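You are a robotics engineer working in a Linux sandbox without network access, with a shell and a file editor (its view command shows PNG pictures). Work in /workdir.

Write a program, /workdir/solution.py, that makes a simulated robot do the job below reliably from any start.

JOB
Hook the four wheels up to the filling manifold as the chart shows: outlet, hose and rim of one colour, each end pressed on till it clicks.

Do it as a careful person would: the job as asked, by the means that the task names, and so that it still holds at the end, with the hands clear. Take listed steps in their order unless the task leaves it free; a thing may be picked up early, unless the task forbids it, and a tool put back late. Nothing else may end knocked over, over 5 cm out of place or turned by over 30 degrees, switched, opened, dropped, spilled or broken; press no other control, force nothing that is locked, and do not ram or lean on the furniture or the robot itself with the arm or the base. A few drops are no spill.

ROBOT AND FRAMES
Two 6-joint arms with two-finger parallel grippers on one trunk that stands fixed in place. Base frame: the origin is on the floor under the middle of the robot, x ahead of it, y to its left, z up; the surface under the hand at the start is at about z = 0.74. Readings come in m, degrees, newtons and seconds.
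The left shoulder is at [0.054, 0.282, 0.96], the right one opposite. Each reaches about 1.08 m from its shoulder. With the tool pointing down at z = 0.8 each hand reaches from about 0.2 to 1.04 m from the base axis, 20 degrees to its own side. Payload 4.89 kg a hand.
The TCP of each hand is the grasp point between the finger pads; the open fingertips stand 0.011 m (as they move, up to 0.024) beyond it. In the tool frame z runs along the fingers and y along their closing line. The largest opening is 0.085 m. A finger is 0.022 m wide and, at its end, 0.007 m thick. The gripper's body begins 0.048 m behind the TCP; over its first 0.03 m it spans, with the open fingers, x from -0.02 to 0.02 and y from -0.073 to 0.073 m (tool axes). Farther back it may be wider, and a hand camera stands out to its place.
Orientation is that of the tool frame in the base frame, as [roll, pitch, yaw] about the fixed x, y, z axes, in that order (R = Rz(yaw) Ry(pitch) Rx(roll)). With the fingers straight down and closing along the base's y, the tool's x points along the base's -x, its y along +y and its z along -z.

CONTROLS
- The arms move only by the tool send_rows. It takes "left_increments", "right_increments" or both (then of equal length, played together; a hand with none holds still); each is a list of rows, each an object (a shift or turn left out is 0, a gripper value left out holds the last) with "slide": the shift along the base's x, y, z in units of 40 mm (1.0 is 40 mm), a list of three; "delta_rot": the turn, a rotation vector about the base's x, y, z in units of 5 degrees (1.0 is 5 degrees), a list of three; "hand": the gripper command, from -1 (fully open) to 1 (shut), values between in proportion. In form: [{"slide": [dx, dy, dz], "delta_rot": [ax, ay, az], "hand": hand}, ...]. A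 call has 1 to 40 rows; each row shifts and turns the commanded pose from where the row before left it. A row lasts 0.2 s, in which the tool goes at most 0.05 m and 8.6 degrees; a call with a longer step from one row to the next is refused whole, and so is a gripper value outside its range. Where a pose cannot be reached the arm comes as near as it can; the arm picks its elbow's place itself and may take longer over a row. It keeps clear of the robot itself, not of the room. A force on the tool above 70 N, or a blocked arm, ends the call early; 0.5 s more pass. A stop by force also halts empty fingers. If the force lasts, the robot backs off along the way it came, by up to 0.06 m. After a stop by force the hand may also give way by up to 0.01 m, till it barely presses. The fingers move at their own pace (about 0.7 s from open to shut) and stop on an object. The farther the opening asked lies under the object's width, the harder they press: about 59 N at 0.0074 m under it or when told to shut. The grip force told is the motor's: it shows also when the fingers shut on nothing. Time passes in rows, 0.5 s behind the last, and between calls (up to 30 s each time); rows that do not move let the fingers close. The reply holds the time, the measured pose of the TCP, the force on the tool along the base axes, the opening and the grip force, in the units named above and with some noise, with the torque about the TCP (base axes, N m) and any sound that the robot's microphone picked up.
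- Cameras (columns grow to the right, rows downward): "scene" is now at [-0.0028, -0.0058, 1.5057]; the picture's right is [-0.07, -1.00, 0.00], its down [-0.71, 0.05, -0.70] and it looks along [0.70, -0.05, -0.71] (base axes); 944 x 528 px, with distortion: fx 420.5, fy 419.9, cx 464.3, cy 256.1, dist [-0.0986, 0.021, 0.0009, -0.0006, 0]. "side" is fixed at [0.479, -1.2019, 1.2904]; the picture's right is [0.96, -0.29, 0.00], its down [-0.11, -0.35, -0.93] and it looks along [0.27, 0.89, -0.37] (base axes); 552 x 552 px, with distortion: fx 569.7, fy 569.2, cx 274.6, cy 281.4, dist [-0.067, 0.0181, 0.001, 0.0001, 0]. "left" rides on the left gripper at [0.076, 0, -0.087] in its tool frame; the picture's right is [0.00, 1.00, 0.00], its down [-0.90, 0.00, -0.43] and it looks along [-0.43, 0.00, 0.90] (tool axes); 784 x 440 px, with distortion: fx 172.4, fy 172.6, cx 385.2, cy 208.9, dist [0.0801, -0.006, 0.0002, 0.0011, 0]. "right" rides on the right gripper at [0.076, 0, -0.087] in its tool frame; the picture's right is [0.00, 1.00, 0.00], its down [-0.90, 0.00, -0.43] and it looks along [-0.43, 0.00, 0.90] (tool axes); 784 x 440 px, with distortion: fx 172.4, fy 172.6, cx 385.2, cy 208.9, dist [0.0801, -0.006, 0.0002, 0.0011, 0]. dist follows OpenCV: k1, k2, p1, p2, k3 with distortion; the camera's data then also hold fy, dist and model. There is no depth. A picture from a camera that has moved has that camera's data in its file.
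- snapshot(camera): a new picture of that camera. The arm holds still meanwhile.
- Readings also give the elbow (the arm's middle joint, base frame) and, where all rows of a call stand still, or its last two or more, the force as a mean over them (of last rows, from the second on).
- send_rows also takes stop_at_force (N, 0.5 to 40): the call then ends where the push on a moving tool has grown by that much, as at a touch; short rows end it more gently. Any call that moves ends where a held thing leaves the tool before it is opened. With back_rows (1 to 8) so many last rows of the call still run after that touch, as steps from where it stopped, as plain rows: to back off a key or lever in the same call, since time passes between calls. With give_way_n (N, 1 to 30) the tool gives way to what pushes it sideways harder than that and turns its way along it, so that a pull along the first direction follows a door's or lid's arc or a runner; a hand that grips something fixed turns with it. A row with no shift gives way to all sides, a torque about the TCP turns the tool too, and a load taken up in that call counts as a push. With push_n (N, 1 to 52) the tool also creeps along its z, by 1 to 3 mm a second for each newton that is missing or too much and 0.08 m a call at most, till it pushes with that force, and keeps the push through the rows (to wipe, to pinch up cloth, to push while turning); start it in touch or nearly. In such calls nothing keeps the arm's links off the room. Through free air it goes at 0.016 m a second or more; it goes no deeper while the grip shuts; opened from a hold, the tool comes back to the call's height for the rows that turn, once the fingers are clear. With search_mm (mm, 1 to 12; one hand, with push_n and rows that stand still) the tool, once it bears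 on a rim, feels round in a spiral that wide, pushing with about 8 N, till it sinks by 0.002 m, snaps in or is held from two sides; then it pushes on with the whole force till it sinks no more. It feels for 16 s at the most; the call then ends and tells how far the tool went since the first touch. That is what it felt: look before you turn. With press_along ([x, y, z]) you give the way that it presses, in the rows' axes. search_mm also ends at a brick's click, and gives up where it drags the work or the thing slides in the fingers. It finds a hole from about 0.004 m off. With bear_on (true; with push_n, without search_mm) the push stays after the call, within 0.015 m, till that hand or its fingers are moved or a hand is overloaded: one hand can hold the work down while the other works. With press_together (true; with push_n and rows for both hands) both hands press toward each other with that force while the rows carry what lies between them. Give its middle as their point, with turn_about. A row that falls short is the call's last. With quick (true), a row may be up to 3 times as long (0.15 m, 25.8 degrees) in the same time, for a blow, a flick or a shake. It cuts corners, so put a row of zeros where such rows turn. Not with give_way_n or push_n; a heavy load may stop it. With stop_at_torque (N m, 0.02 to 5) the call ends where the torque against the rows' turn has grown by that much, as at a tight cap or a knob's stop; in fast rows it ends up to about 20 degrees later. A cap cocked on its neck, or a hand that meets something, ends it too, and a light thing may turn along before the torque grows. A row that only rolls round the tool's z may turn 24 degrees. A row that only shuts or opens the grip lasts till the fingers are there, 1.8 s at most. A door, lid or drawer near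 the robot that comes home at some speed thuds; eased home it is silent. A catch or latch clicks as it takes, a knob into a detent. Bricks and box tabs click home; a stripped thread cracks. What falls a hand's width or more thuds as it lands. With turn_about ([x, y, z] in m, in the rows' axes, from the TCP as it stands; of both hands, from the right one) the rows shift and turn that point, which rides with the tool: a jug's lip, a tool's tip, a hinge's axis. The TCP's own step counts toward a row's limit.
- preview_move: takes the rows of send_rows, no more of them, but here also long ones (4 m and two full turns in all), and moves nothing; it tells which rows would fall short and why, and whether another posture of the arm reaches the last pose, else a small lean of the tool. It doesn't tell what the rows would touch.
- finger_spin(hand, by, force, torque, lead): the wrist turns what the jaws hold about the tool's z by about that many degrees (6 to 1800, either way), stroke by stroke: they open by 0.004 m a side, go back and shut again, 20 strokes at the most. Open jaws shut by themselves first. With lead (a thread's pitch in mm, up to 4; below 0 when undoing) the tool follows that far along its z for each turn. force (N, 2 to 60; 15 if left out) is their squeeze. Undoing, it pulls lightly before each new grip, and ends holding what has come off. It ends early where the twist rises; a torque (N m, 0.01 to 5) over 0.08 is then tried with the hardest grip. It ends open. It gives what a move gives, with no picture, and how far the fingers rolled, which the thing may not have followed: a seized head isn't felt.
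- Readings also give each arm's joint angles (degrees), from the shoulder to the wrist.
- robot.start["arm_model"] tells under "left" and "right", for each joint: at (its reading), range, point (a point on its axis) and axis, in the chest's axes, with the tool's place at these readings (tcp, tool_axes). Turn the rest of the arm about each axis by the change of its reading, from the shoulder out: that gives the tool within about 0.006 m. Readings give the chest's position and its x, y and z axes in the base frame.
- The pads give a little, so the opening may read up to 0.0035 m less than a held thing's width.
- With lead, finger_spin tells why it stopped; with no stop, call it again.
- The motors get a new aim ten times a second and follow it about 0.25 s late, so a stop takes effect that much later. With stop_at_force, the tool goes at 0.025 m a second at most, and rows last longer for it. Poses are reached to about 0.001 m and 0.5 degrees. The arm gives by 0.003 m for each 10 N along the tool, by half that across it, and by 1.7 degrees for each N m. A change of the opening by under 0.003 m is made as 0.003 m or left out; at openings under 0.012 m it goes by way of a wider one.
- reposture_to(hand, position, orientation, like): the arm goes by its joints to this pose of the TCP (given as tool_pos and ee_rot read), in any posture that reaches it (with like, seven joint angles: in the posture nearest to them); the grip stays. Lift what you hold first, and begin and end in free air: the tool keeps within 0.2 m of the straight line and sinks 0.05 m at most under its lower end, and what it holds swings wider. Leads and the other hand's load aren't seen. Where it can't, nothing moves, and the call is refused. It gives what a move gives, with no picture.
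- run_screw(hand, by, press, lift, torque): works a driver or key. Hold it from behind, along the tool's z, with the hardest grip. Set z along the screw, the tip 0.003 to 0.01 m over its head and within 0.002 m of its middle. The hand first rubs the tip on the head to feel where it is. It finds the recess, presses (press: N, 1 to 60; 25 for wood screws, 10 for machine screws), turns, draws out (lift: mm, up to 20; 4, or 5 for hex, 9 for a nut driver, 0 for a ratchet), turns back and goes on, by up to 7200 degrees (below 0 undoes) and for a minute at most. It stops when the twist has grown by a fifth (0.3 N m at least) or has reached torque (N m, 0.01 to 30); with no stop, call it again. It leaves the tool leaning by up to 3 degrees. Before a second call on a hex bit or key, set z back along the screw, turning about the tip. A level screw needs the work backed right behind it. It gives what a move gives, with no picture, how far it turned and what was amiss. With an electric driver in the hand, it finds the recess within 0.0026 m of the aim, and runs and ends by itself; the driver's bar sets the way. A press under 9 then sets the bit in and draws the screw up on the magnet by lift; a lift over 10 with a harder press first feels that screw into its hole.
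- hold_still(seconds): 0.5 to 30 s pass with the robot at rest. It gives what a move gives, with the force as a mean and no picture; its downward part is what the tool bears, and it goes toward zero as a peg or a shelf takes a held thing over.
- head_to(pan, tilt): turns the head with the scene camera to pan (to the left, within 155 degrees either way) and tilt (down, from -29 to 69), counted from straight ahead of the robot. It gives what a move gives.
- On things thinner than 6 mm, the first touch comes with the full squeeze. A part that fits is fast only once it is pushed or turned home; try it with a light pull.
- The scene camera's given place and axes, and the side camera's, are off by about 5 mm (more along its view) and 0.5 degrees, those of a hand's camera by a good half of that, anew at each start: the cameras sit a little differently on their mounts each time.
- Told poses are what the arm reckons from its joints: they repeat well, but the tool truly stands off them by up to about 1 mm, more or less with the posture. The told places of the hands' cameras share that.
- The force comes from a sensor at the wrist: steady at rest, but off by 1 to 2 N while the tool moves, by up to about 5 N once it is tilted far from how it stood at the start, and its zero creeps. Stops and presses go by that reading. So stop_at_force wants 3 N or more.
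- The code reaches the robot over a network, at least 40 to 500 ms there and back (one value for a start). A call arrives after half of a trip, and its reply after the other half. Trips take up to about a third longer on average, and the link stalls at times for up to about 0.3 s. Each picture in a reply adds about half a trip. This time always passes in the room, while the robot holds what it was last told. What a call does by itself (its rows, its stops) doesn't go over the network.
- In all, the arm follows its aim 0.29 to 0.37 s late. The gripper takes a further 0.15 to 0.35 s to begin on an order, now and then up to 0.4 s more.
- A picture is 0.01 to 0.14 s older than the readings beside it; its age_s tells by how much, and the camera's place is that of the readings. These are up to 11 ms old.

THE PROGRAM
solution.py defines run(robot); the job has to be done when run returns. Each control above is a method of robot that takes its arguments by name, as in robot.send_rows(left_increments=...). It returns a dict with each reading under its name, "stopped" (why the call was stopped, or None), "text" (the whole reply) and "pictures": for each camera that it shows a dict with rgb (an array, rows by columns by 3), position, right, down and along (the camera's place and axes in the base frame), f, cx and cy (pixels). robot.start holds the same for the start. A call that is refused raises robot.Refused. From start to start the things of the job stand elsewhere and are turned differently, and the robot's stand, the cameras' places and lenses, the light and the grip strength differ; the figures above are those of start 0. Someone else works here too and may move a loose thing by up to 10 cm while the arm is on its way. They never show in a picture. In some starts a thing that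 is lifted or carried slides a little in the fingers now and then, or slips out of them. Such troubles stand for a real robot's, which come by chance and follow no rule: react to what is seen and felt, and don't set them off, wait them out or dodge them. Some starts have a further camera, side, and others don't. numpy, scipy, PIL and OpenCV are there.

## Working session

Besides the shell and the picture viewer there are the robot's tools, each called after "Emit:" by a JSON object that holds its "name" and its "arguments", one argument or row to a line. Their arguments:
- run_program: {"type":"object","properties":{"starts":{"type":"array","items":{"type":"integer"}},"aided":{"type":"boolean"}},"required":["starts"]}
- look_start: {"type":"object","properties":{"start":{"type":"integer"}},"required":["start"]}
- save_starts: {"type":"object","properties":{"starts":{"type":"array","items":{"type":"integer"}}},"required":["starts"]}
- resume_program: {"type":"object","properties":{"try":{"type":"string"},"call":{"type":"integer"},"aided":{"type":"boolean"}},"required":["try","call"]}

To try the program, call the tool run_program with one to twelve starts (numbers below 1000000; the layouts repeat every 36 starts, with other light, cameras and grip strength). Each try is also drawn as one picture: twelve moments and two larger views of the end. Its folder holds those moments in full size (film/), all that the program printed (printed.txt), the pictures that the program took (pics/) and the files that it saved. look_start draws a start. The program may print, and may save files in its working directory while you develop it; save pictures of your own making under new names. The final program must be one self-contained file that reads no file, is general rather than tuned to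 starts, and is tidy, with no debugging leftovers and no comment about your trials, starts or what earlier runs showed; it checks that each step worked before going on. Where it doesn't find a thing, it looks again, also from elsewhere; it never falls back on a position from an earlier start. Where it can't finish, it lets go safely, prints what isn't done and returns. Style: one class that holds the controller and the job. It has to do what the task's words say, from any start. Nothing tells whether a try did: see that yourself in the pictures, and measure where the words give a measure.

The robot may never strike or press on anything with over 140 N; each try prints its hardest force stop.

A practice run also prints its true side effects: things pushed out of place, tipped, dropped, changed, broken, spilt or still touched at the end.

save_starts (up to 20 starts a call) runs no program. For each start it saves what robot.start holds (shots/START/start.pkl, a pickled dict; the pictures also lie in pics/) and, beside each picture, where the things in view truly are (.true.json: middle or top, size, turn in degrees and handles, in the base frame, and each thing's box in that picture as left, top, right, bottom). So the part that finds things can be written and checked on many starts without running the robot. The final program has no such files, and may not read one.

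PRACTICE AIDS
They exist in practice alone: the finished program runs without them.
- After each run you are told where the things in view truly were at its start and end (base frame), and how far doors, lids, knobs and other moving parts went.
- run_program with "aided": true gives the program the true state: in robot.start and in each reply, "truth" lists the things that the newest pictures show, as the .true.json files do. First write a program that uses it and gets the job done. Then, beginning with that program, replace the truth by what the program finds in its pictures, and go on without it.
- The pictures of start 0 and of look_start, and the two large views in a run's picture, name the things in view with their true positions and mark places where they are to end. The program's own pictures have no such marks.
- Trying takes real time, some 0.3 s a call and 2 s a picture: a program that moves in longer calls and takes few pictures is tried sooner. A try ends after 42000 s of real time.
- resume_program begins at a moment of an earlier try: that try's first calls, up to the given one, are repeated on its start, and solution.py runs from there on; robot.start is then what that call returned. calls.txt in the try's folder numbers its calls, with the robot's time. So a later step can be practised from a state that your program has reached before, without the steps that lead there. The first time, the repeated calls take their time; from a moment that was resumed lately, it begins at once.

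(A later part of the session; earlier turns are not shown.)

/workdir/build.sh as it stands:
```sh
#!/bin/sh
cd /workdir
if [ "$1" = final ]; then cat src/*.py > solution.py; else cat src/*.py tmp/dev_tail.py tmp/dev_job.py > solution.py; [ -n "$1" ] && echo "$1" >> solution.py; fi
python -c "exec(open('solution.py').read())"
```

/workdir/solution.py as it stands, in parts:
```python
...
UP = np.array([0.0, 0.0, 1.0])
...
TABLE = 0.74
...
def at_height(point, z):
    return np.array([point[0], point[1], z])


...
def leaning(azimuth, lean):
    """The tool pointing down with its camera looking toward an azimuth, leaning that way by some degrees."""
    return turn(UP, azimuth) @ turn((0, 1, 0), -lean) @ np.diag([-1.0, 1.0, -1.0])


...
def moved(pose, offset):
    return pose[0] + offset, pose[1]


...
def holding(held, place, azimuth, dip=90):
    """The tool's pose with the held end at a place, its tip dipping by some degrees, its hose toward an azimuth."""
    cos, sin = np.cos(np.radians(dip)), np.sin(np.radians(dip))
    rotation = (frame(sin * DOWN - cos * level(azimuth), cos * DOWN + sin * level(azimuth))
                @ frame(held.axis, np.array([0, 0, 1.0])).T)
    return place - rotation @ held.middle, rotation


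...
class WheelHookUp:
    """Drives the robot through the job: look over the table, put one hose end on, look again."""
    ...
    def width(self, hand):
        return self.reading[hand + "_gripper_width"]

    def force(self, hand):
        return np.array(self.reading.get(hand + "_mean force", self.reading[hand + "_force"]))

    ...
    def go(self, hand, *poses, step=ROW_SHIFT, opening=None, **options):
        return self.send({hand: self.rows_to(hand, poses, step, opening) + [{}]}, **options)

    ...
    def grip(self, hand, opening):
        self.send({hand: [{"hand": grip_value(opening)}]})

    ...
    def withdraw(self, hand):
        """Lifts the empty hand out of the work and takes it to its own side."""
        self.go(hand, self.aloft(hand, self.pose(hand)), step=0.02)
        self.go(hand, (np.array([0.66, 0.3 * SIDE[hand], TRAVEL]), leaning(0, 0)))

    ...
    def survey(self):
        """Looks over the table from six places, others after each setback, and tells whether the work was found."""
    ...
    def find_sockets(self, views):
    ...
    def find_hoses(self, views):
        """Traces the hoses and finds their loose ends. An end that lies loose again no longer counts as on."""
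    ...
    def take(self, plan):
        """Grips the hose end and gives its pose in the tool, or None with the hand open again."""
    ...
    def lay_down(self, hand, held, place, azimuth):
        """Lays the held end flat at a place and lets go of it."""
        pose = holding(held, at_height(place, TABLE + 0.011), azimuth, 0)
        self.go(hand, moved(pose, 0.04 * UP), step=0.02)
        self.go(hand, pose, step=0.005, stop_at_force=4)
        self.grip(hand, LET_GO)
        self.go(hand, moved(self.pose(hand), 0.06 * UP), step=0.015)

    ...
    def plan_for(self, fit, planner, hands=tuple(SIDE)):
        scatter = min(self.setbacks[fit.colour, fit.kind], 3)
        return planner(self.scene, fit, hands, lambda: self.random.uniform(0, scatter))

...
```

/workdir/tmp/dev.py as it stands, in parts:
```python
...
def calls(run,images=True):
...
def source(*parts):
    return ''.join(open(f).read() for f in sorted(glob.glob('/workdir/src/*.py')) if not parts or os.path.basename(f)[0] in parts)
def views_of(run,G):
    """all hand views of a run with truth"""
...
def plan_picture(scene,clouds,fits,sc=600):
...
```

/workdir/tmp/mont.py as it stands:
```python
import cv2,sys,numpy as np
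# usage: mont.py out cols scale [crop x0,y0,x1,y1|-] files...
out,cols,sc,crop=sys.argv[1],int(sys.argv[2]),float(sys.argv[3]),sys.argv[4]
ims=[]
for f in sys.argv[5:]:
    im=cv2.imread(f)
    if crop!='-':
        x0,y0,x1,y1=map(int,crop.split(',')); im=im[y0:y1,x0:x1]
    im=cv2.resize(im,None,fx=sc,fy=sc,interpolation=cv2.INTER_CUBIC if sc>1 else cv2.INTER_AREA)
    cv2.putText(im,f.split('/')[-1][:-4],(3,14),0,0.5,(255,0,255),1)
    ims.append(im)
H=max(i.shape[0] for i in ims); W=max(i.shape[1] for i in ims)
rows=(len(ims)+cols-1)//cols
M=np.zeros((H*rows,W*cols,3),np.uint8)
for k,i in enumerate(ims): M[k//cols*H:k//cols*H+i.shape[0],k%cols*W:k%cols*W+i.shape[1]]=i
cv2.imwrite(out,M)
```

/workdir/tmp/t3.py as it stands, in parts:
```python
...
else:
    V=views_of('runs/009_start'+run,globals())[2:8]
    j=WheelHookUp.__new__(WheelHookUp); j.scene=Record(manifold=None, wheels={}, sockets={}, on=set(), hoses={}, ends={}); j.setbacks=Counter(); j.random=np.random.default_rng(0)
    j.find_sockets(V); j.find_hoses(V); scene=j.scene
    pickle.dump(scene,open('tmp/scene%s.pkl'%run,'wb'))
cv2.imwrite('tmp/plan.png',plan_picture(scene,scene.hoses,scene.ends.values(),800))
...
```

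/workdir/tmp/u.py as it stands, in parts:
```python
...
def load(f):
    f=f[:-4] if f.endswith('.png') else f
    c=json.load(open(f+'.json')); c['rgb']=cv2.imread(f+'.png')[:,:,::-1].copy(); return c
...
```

View /workdir/tmp/o.png

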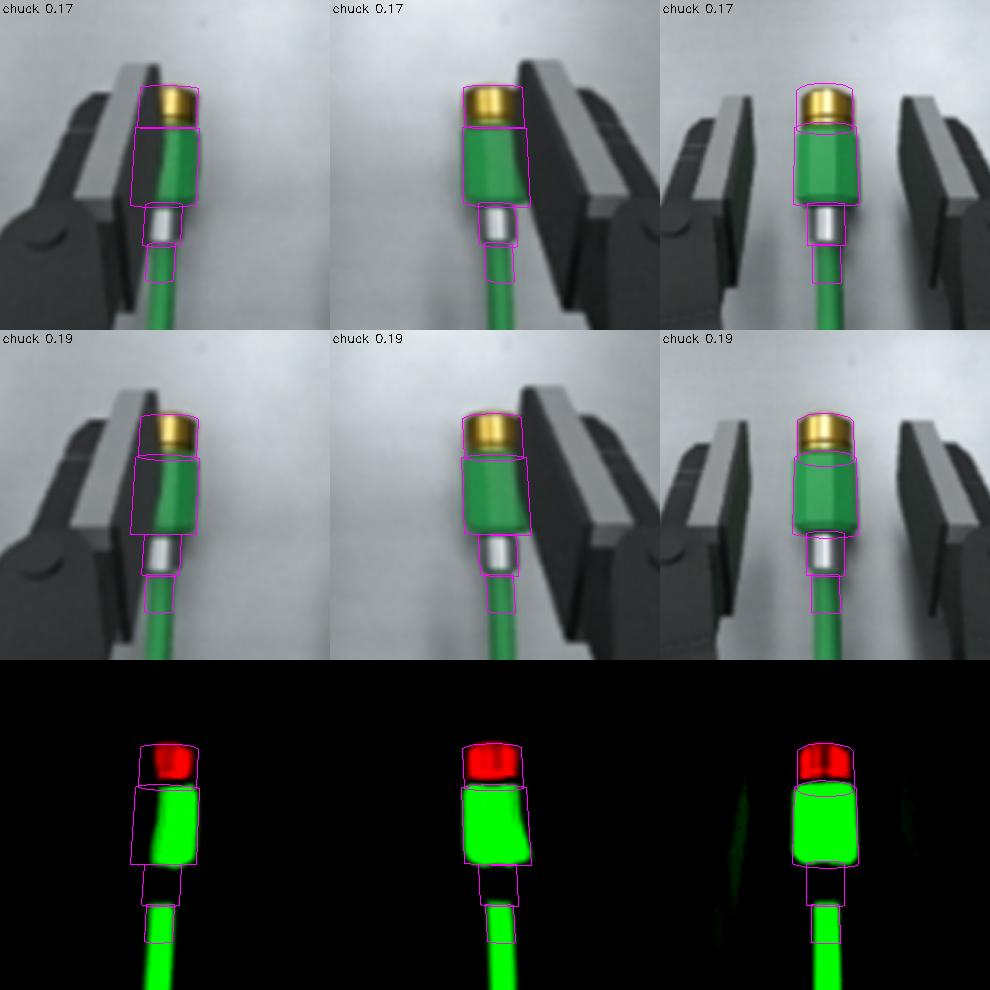

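```bash
cd /workdir && python tmp/mont.py tmp/o.png 4 1.15 230,130,510,370 $(ls runs/010_start0/pics/*_side.png | sed -n 2,13p)
```

```text
(no output)
```

View /workdir/tmp/o.png

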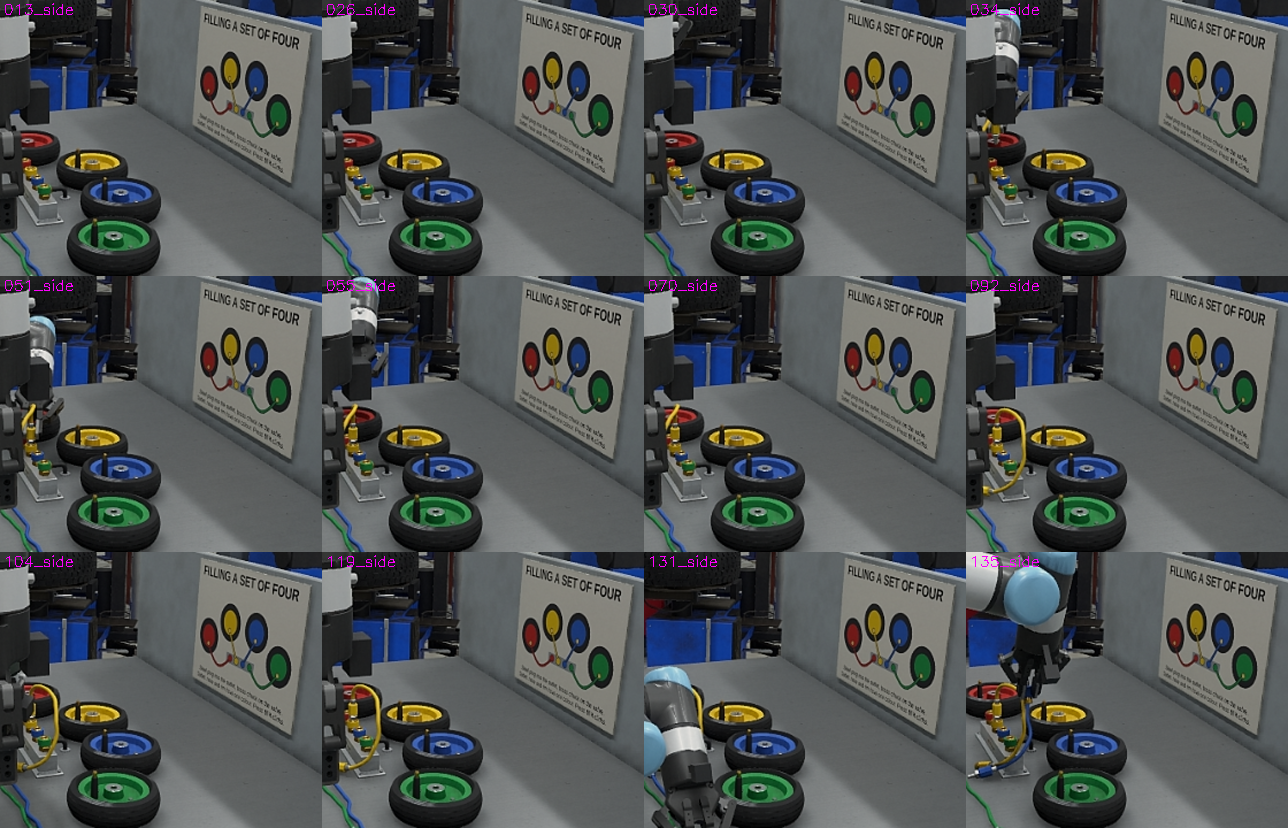

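```bash
cd /workdir && ls runs/010_start0/pics/*.png | sed -n 22,48p | xargs -n1 basename | tr '\n' ' '; cat > tmp/pp.py <<'EOF'
import sys; sys.path.insert(0,'tmp')
from dev import *
exec(source())
ims=[]
for f in sorted(glob.glob(sys.argv[1]+'/scene*.pkl')):
    n=int(f[-6:-4])
    if len(sys.argv)>2 and str(n) not in sys.argv[2:]: continue
    s=pickle.load(open(f,'rb')); im=plan_picture(s,s.hoses,s.ends.values(),480)[60:,60:-60].copy(); cv2.putText(im,str(n),(5,20),0,0.7,(0,0,0),2); ims.append(im)
while len(ims)%3: ims.append(0*ims[0]+255)
cv2.imwrite('tmp/o.png',np.vstack([np.hstack(ims[i:i+3]) for i in range(0,len(ims),3)]))
EOF
python tmp/pp.py runs/010_start0 1 2 3 5 6 7 8 9 10
```

```text
061_right.png 064_left.png 065_right.png 067_left.png 068_right.png 070_side.png 075_left.png 077_left.png 082_left.png 083_right.png 085_left.png 086_right.png 089_left.png 090_right.png 092_side.png 096_left.png 099_left.png 101_left.png 104_side.png 109_left.png 110_right.png 113_left.png 114_right.png 116_left.png 117_right.png 119_side.png 123_right.png 
```

View /workdir/tmp/o.png

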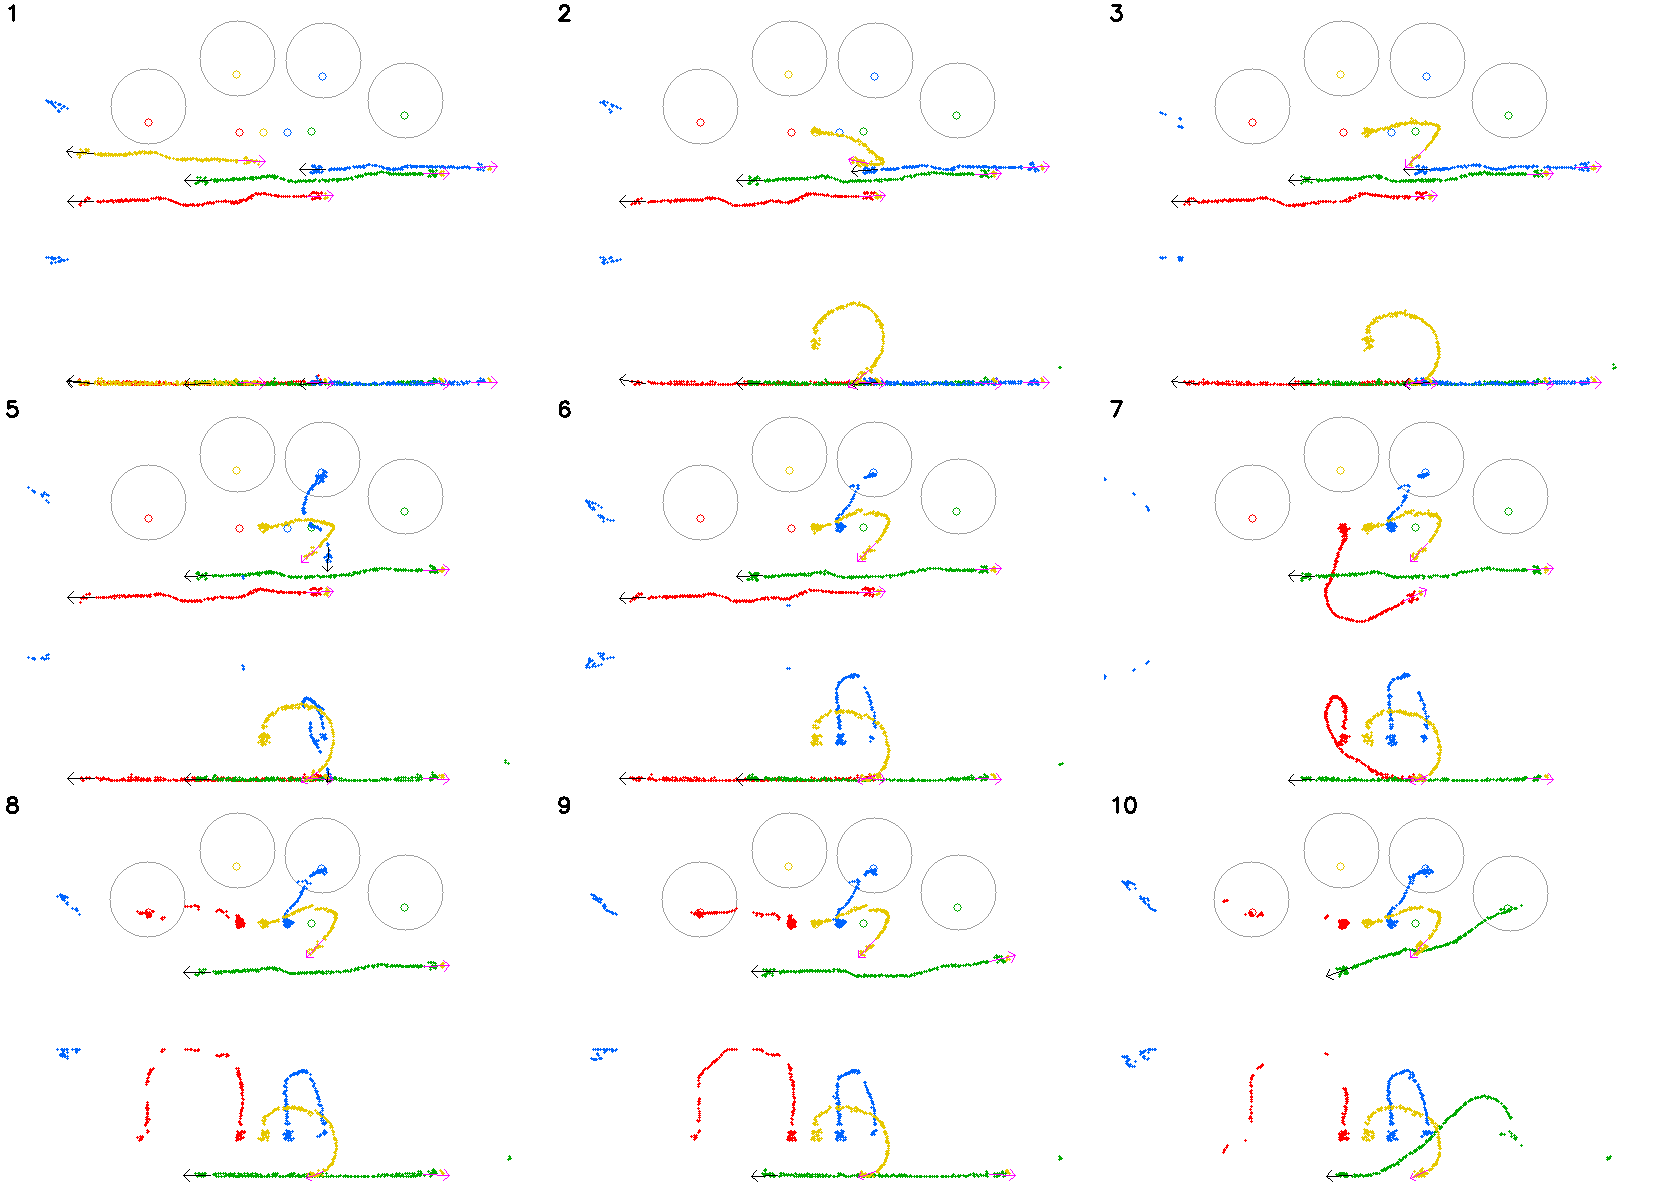

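```bash
cd /workdir && cat > tmp/t5.py <<'EOF'
import sys; sys.path.insert(0,'tmp')
from dev import *
for run in sys.argv[1:]:
    C=calls(run,images=False); last={}
    for i,(n,kw,r) in enumerate(C):
        for t in r.get('truth',[]):
            if 'wheel' in t['name'] or 'valve' in t['name'] and t['centre'][2]<0.835 and t['centre'][2]>0.82:
                k=(tuple(t['centre']),t.get('tilt'))
                if last.get(t['name'])!=k: print(i,t['name'],k,t.get('yaw',''))
                last[t['name']]=k
    print({t['name'] for n,kw,r in C for t in r.get('truth',[])})
EOF
python tmp/t5.py runs/010_start0 | cut -c1-400; for s in 0 1; do grep -B2 "heard: snap" runs/010_start$s/log.txt | grep -o "F \[[^]]*\]\|heard: snap" | tr '\n' ' ' | sed 's/heard: snap/\n/g'; done; grep -h "search_mm" runs/010_start*/log.txt | sed 's/.*touch: //'
```

```text
0 green-rimmed wheel ((0.867, -0.271, 0.779), 0) -93.0
0 red-rimmed wheel ((0.855, 0.265, 0.779), 0) -90.0
1 blue-rimmed wheel ((0.95, -0.098, 0.779), 0) -90.0
1 yellow-rimmed wheel ((0.955, 0.08, 0.779), 0) -91.0
119 blue-rimmed wheel ((0.945, -0.096, 0.779), 0) -85.0
126 blue valve chuck ((0.911, -0.1, 0.831), 2) -89.0
127 blue valve chuck ((0.911, -0.1, 0.83), 1) -89.0
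128 blue valve chuck ((0.91, -0.1, 0.83), 1) -89.0
158 blue valve chuck ((0.911, -0.1, 0.83), 1) -89.0
267 red-rimmed wheel ((0.854, 0.268, 0.779), 0) -90.0
274 red valve chuck ((0.821, 0.269, 0.83), 4) 54.0
275 red valve chuck ((0.821, 0.269, 0.83), 5) 54.0
276 red valve chuck ((0.822, 0.269, 0.83), 5) 54.0
280 red valve chuck ((0.822, 0.269, 0.83), 6) 54.0
291 red valve chuck ((0.822, 0.269, 0.83), 5) 54.0
343 green-rimmed wheel ((0.864, -0.272, 0.779), 0) -94.0
348 green valve chuck ((0.83, -0.271, 0.83), 5) -78.0
349 green valve chuck ((0.83, -0.271, 0.83), 4) -78.0
{'yellow valve chuck', 'green hose plug', 'blue-rimmed wheel', 'yellow-rimmed wheel', 'blue hose plug', 'blue valve chuck', 'blue filling hose', 'green valve chuck', 'green filling hose', 'red hose plug', 'yellow hose plug', 'red-rimmed wheel', 'yellow filling hose', 'red valve chuck', 'red filling hose', 'green-rimmed wheel'}
F [-4.9, -1.3, 15.7] F [-5.3, -2.6, 15.5] F [-3.1, -3.0, 21.1] 
 F [0.7, 3.4, 22.3] F [-1.0, 1.3, 27.1] F [2.7, 3.0, 25.9] 
 F [-0.1, -0.1, 33.2] F [0.9, 0.9, 37.9] F [0.8, 1.9, 34.7] 
 F [-4.5, -1.2, 25.9] F [-3.5, -1.2, 32.2] F [-2.8, -2.7, 29.6] 
 F [-0.3, 4.3, 23.8] F [-1.5, 1.7, 27.0] F [-1.0, 2.6, 26.0] 
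 F [-0.1, 3.1, 18.3] F [-2.0, 3.3, 23.4] F [-1.5, 3.9, 21.5] 
 F [0.0, -1.7, 24.6] F [-1.3, -2.4, 30.6] F [-0.6, -1.0, 29.4] 
 F [0.2, 1.0, 18.3] F [0.0, 0.2, 17.9] F [-1.0, 0.4, 21.3] 
 F [1.3, -2.1, 32.2] F [1.4, -2.4, 35.0] F [3.4, 1.0, 33.6] 
 F [-2.1, -6.4, 18.9] F [0.3, -4.0, 23.2] F [1.0, -4.5, 21.9] 
 F [0.5, -0.6, 36.7] F [-1.3, -0.6, 42.1] F [1.9, -0.2, 39.4] 
 F [-2.6, -5.3, 15.6] F [-0.1, -2.9, 19.6] F [0.7, -2.4, 19.0] 
 [0.0016, 0.0013, -0.0058]']
[-0.0056, -0.0057, -0.0034]']
[0.0032, -0.0001, -0.0055]']
[-0.0004, 0.0014, -0.0055]']
[-0.0014, 0.0034, -0.0038]']
[-0.0015, -0.0074, -0.0045]']
[-0.0004, 0.0018, -0.006]']
[0.0009, 0.0014, -0.0052]']
[-0.0048, 0.0, -0.0029]']
[-0.005, -0.0049, -0.0056]']
[-0.0043, 0.0024, -0.0109]']
[-0.0008, 0.0018, -0.0045]']
[-0.0059, 0.0008, -0.0043]']
```

```bash
cd /workdir && ./build.sh "FILM=False" && cat >> solution.py <<'EOF'
def work(self):
    self.survey(); S=self.scene
    def free(name):
        self.robot.hold_still(seconds=1.5)
        self.robot.snapshot(camera='scene'); t=self.robot.truth.get(name); return np.array(t['centre']),t['tilt']
    for colour,z in (('yellow',1.12),('red',1.22)):
        plan=self.plan_for(S.ends[colour,'plug'],best_plan,['left'])
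        held=self.take(plan)
        self.go('left',moved(self.pose('left'),0.05*UP),holding(held,np.array([0.66,0.3,z]),-90,30),step=0.015)
        for dip in (0,20,45,70,90):
            P=np.array([0.66,0.3,z])
            self.go('left',holding(held,P,-90,dip),step=0.015)
            c,t=free(colour+' valve chuck'); print(colour,dip,(c-P).round(3),t,self.pose('left')[0]-holding(held,P,-90,dip)[0],self.force('left'))
        self.go('left',holding(held,np.array([0.7,0.1,z-0.03]),-90,30),step=0.015)
        self.lay_down('left',held,np.array([0.75 if colour=='yellow' else 0.66,0.42,0]),-90)
        print(free(colour+' valve chuck'))
        self.withdraw('left'); self.survey()
    P=S.hoses['blue']; p=P[np.abs(P[:,1]+0.36).argmin()]; print(p)
    pose=(at_height(p,TABLE+0.0012+0.024),leaning(90,0))
    self.go('right',moved(pose,0.1*UP),moved(pose,0.02*UP),opening=0.03)
    self.go('right',pose,step=0.004,stop_at_force=7)
    self.grip('right',0.003); print(self.width('right'),self.reading['right_gripper_force'])
    self.go('right',moved(pose,0.2*UP),step=0.015); print(self.width('right'),free('blue hose plug'),free('blue valve chuck'))
    self.robot.snapshot(camera='side'); self.robot.snapshot(camera='right')
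    self.go('right',moved(pose,0.3*UP),step=0.015); print(self.width('right'),free('blue hose plug'),free('blue valve chuck'))
    self.robot.snapshot(camera='side')
    self.go('right',moved(pose,np.array([0,-0.1,0.005])),step=0.015);self.grip('right',0.03)
    self.withdraw('right')
WheelHookUp.work=work
EOF
```

```text
(no output)
```

Emit:
{"name": "run_program", "arguments": {
  "starts": [0],
  "aided": true
}}

```text
start 0: the program ran to its end; ended at 229 s after 108 calls; force stops 0; side effects: none; picture: runs/011_start0/film.png
truly, at the start (base frame, m): red filling hose middle [0.659, 0.156, 0.744]; red hose plug middle [0.655, 0.405, 0.749], turned -172.0 degrees; red valve chuck middle [0.666, -0.086, 0.749], turned -175.0 degrees; green filling hose middle [0.706, -0.086, 0.744]; green hose plug middle [0.699, 0.163, 0.749], turned -171.0 degrees; green valve chuck middle [0.713, -0.328, 0.749], turned -174.0 degrees; yellow filling hose middle [0.75, 0.227, 0.745]; yellow hose plug middle [0.757, 0.406, 0.749], turned -175.0 degrees; yellow valve chuck middle [0.74, 0.056, 0.749], turned -179.0 degrees; blue filling hose middle [0.726, -0.255, 0.745]; blue hose plug middle [0.722, -0.076, 0.749], turned -171.0 degrees; blue valve chuck middle [0.726, -0.427, 0.749], turned -174.0 degrees; green-rimmed wheel middle [0.867, -0.271, 0.779], turned -93.0 degrees; red-rimmed wheel middle [0.855, 0.265, 0.779], turned -90.0 degrees
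truly, at the end (base frame, m): red filling hose middle [0.593, 0.225, 0.743]; red hose plug middle [0.67, 0.424, 0.749], turned -176.0 degrees; red valve chuck middle [0.678, 0.042, 0.749], turned -119.0 degrees; green filling hose middle [0.699, -0.086, 0.744]; green hose plug middle [0.699, 0.163, 0.749], turned -178.0 degrees; green valve chuck middle [0.708, -0.327, 0.749], turned -166.0 degrees; yellow filling hose middle [0.742, 0.251, 0.747]; yellow hose plug middle [0.743, 0.424, 0.751], turned -38.0 degrees; yellow valve chuck middle [0.73, 0.08, 0.749], turned 174.0 degrees; blue filling hose middle [0.803, -0.374, 0.777]; blue hose plug middle [0.728, -0.28, 0.756], turned -77.0 degrees; blue valve chuck middle [0.748, -0.513, 0.75], turned -47.0 degrees; green-rimmed wheel middle [0.867, -0.271, 0.779], turned -93.0 degrees; blue-rimmed wheel middle [0.95, -0.098, 0.779], turned -90.0 degrees
yellow 0 [-0.004 -0.057 -0.305] 5 [0.     0.0004 0.    ] [1.3 3.5 0.4]
yellow 20 [-0.003 -0.092 -0.287] 1 [-0.0002 -0.0006 -0.0003] [ 0.9  1.1 -0.5]
yellow 45 [ 0.002 -0.075 -0.269] 3 [-0.0006  0.0001  0.0006] [-0.7 -0.3 -0.7]
yellow 70 [ 0.006 -0.072 -0.254] 2 [ 0.0006 -0.0003  0.0001] [-1.7 -1.1 -2.1]
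yellow 90 [ 0.008 -0.063 -0.244] 2 [0.     0.001  0.0003] [-2.7 -1.2 -1.6]
(array([0.73 , 0.08 , 0.749]), 90)
red 0 [ 0.    -0.128 -0.438] 6 [-0.0001  0.0004 -0.    ] [0.5 3.5 0.6]
red 20 [ 0.001 -0.028 -0.429] 9 [0.0006 0.0001 0.0001] [-0.5  2.  -0.4]
red 45 [-0.001 -0.066 -0.413] 4 [-0.0005  0.0006 -0.0007] [-0.3 -0.3 -1. ]
red 70 [ 0.004 -0.1   -0.394] 3 [ 0.0001 -0.0003  0.0002] [-1.4 -0.9 -1.7]
red 90 [ 0.004 -0.064 -0.392] 2 [ 0.0003  0.0001 -0.0003] [-2.3 -0.9 -1.7]
(array([0.678, 0.042, 0.749]), 90)
[ 0.7272 -0.3595  0.746 ]
0.0057 25.0
0.0057 (array([ 0.728, -0.152,  0.76 ]), 52) (array([ 0.727, -0.416,  0.914]), 45)
0.0057 (array([ 0.728, -0.31 ,  0.788]), 6) (array([ 0.726, -0.416,  1.014]), 44)
```

```bash
cd /workdir
./build.sh; cat > tmp/t6.py <<'EOF'
import sys; sys.path.insert(0,'tmp')
from dev import *
exec(open('solution.py').read())
ims=[]
for run in sys.argv[1:]:
    V=views_of('runs/009_start'+run,globals())[2:8]
    j=WheelHookUp.__new__(WheelHookUp); j.scene=Record(manifold=None, wheels={}, sockets={}, on=set(), hoses={}, ends={}); j.setbacks=Counter(); j.random=np.random.default_rng(0)
    j.find_sockets(V); j.find_hoses(V); s=j.scene
    pickle.dump(s,open('tmp/scene%s.pkl'%run,'wb'))
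    im=plan_picture(s,s.hoses,s.ends.values(),420)[:,20:-20].copy(); cv2.putText(im,run,(5,20),0,0.7,(0,0,0),2); ims.append(im)
while len(ims)%3: ims.append(0*ims[0]+255)
cv2.imwrite('tmp/o.png',np.vstack([np.hstack(ims[i:i+3]) for i in range(0,len(ims),3)]))
EOF
python tmp/t6.py 2 3 6 12 15 24 26 30 31
```

```text
(no output)
```

View /workdir/tmp/o.png

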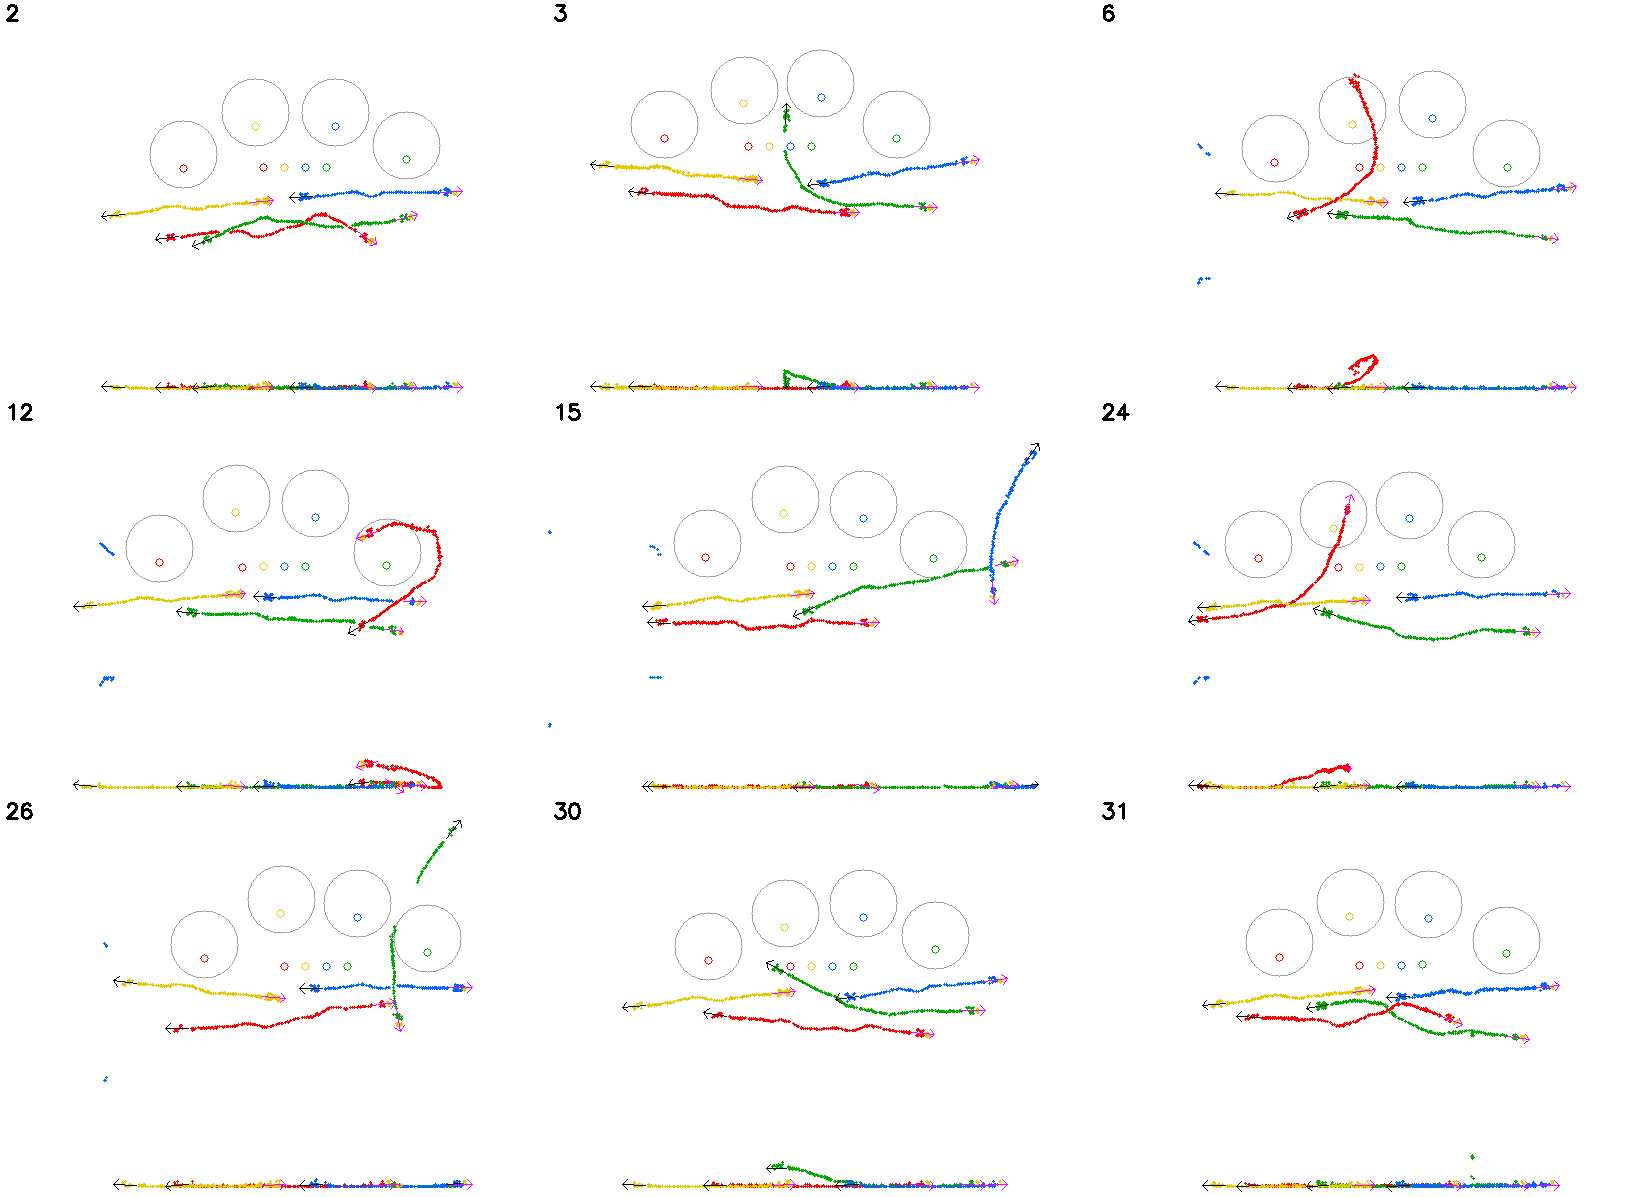

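```bash
cd /workdir && cat > tmp/press.py <<'EOF'
import re,sys
for f in sys.argv[1:]:
    L=open(f+'/log.txt').read().split('\n'); step=''
    for i,l in enumerate(L):
        if l.startswith('STEP'): step=' '.join(l.split()[2:5])
        if l.startswith(' > press_on'):
            out=[]; j=i+1; p0=None
            while not L[j].startswith('PRESS') and j<len(L)-1:
                m=re.search(r'\[([-\d.]+), ([-\d.]+), ([-\d.]+)\] F \[([-\d.]+), ([-\d.]+), ([-\d.]+)\]',L[j]); 
                if m and j>i+1:
                    v=list(map(float,m.groups())); p0=p0 or v
                    out.append('%s%.1f:%.0f%s'%('S' if 'search_mm' in L[j] else '',(v[2]-p0[2])*1000,v[5]-p0[5],'!' if 'snap' in L[j] else '')); last=v
                j+=1
            print(f[-8:],step,L[j][6:],'xy %.1f %.1f |'%((last[0]-p0[0])*1000,(last[1]-p0[1])*1000) if p0 else '',' '.join(out))
EOF
python tmp/press.py runs/010_start0 runs/010_start1
```

```text
0_start0 left yellow plug True xy 1.5 0.9 | 0.0:0 0.1:-0 S-13.8:1 -13.9:7 -14.0:13 -14.9:18 -17.8:17 -18.2:23! -18.0:3 -18.0:1 -17.9:-0
0_start0 right blue chuck True xy -5.6 -5.6 | 0.0:0 0.2:0 S-6.5:1 -6.5:6 -6.6:9 -6.7:15 -7.0:20 -8.1:22 -8.2:27 -12.3:26! -12.6:6 -12.5:1 -12.5:-0
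0_start0 right blue plug True xy 1.8 -0.3 | 0.0:0 0.2:-0 S-8.1:1 -8.2:5 -8.3:10 -11.8:9 -11.9:13 -12.8:16 -12.9:21 -14.6:24 -14.7:29 -14.9:34 -15.1:39 -19.4:36! -19.1:12 -18.7:4 -18.6:2
0_start0 left red plug True xy -0.1 0.8 | 0.0:0 0.0:0 S-13.0:1 -13.0:8 -13.1:14 -13.5:20 -14.0:23 -15.1:29 -15.2:35 -18.9:32! -18.7:5 -18.6:1 -18.6:1
0_start0 right red chuck True xy -1.9 4.3 | 0.0:0 0.1:0 S-7.8:7 -7.9:12 -8.1:16 -8.2:20 -9.2:23 -9.7:26 -9.9:29 -14.5:28! -14.2:13 -14.0:6 -13.9:3 -13.8:2
0_start0 right green chuck True xy -1.6 -7.0 | 0.0:0 0.1:0 S-7.3:0 -7.4:7 -7.5:13 -8.6:19 -8.9:24 -13.5:22! -13.2:0 -13.2:0 -13.2:1
0_start1 right blue plug True xy 0.3 1.1 | 0.0:0 0.0:-0 S-14.0:1 -14.0:6 -14.1:12 -14.7:17 -15.7:20 -15.8:26 -15.9:32 -19.5:31! -19.2:6 -19.1:1 -19.1:-1 -19.1:0
0_start1 left yellow plug True xy 1.4 0.9 | 0.0:0 0.1:0 S-13.7:0 -13.8:6 -13.9:11 -14.4:16 -14.9:20 -18.2:19 -19.5:23! -19.4:8 -19.3:-0 -19.0:0
0_start1 right yellow chuck True xy -4.7 0.6 | 0.0:0 0.2:-0 S-6.8:-2 -6.8:3 -6.9:8 -7.3:12 -7.7:17 -8.0:22 -8.8:23 -9.8:28 -10.0:33 -10.3:36 -14.4:34! -14.1:14 -13.7:5 -13.6:3
0_start1 right blue chuck True xy -4.4 -5.5 | 0.0:0 0.0:0 S-10.2:6 -10.3:12 -10.5:19 -11.1:23 -14.5:22! -14.2:5 -14.1:2 -14.1:3 -14.1:0
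0_start1 right green chuck False xy -6.2 5.3 | 0.0:0 0.0:-0 S-14.3:2 -14.3:6 -14.3:15 -14.4:19 -14.4:26 -14.4:32 -15.9:15 -25.4:22 -25.3:3 -24.9:-0
0_start1 left red plug True xy 0.3 0.6 | 0.0:0 0.1:0 S-11.3:7 -13.0:10 -13.2:15 -14.1:19 -14.2:24 -15.9:27 -15.9:32 -16.0:38 -16.2:43 -20.5:40! -20.2:10 -20.2:3 -20.2:2 -20.1:0
0_start1 right red chuck True xy -5.2 0.3 | 0.0:0 0.0:-0 S-8.8:8 -8.9:12 -9.0:16 -9.2:20 -13.0:19! -12.8:7 -12.7:2 -12.6:2
```

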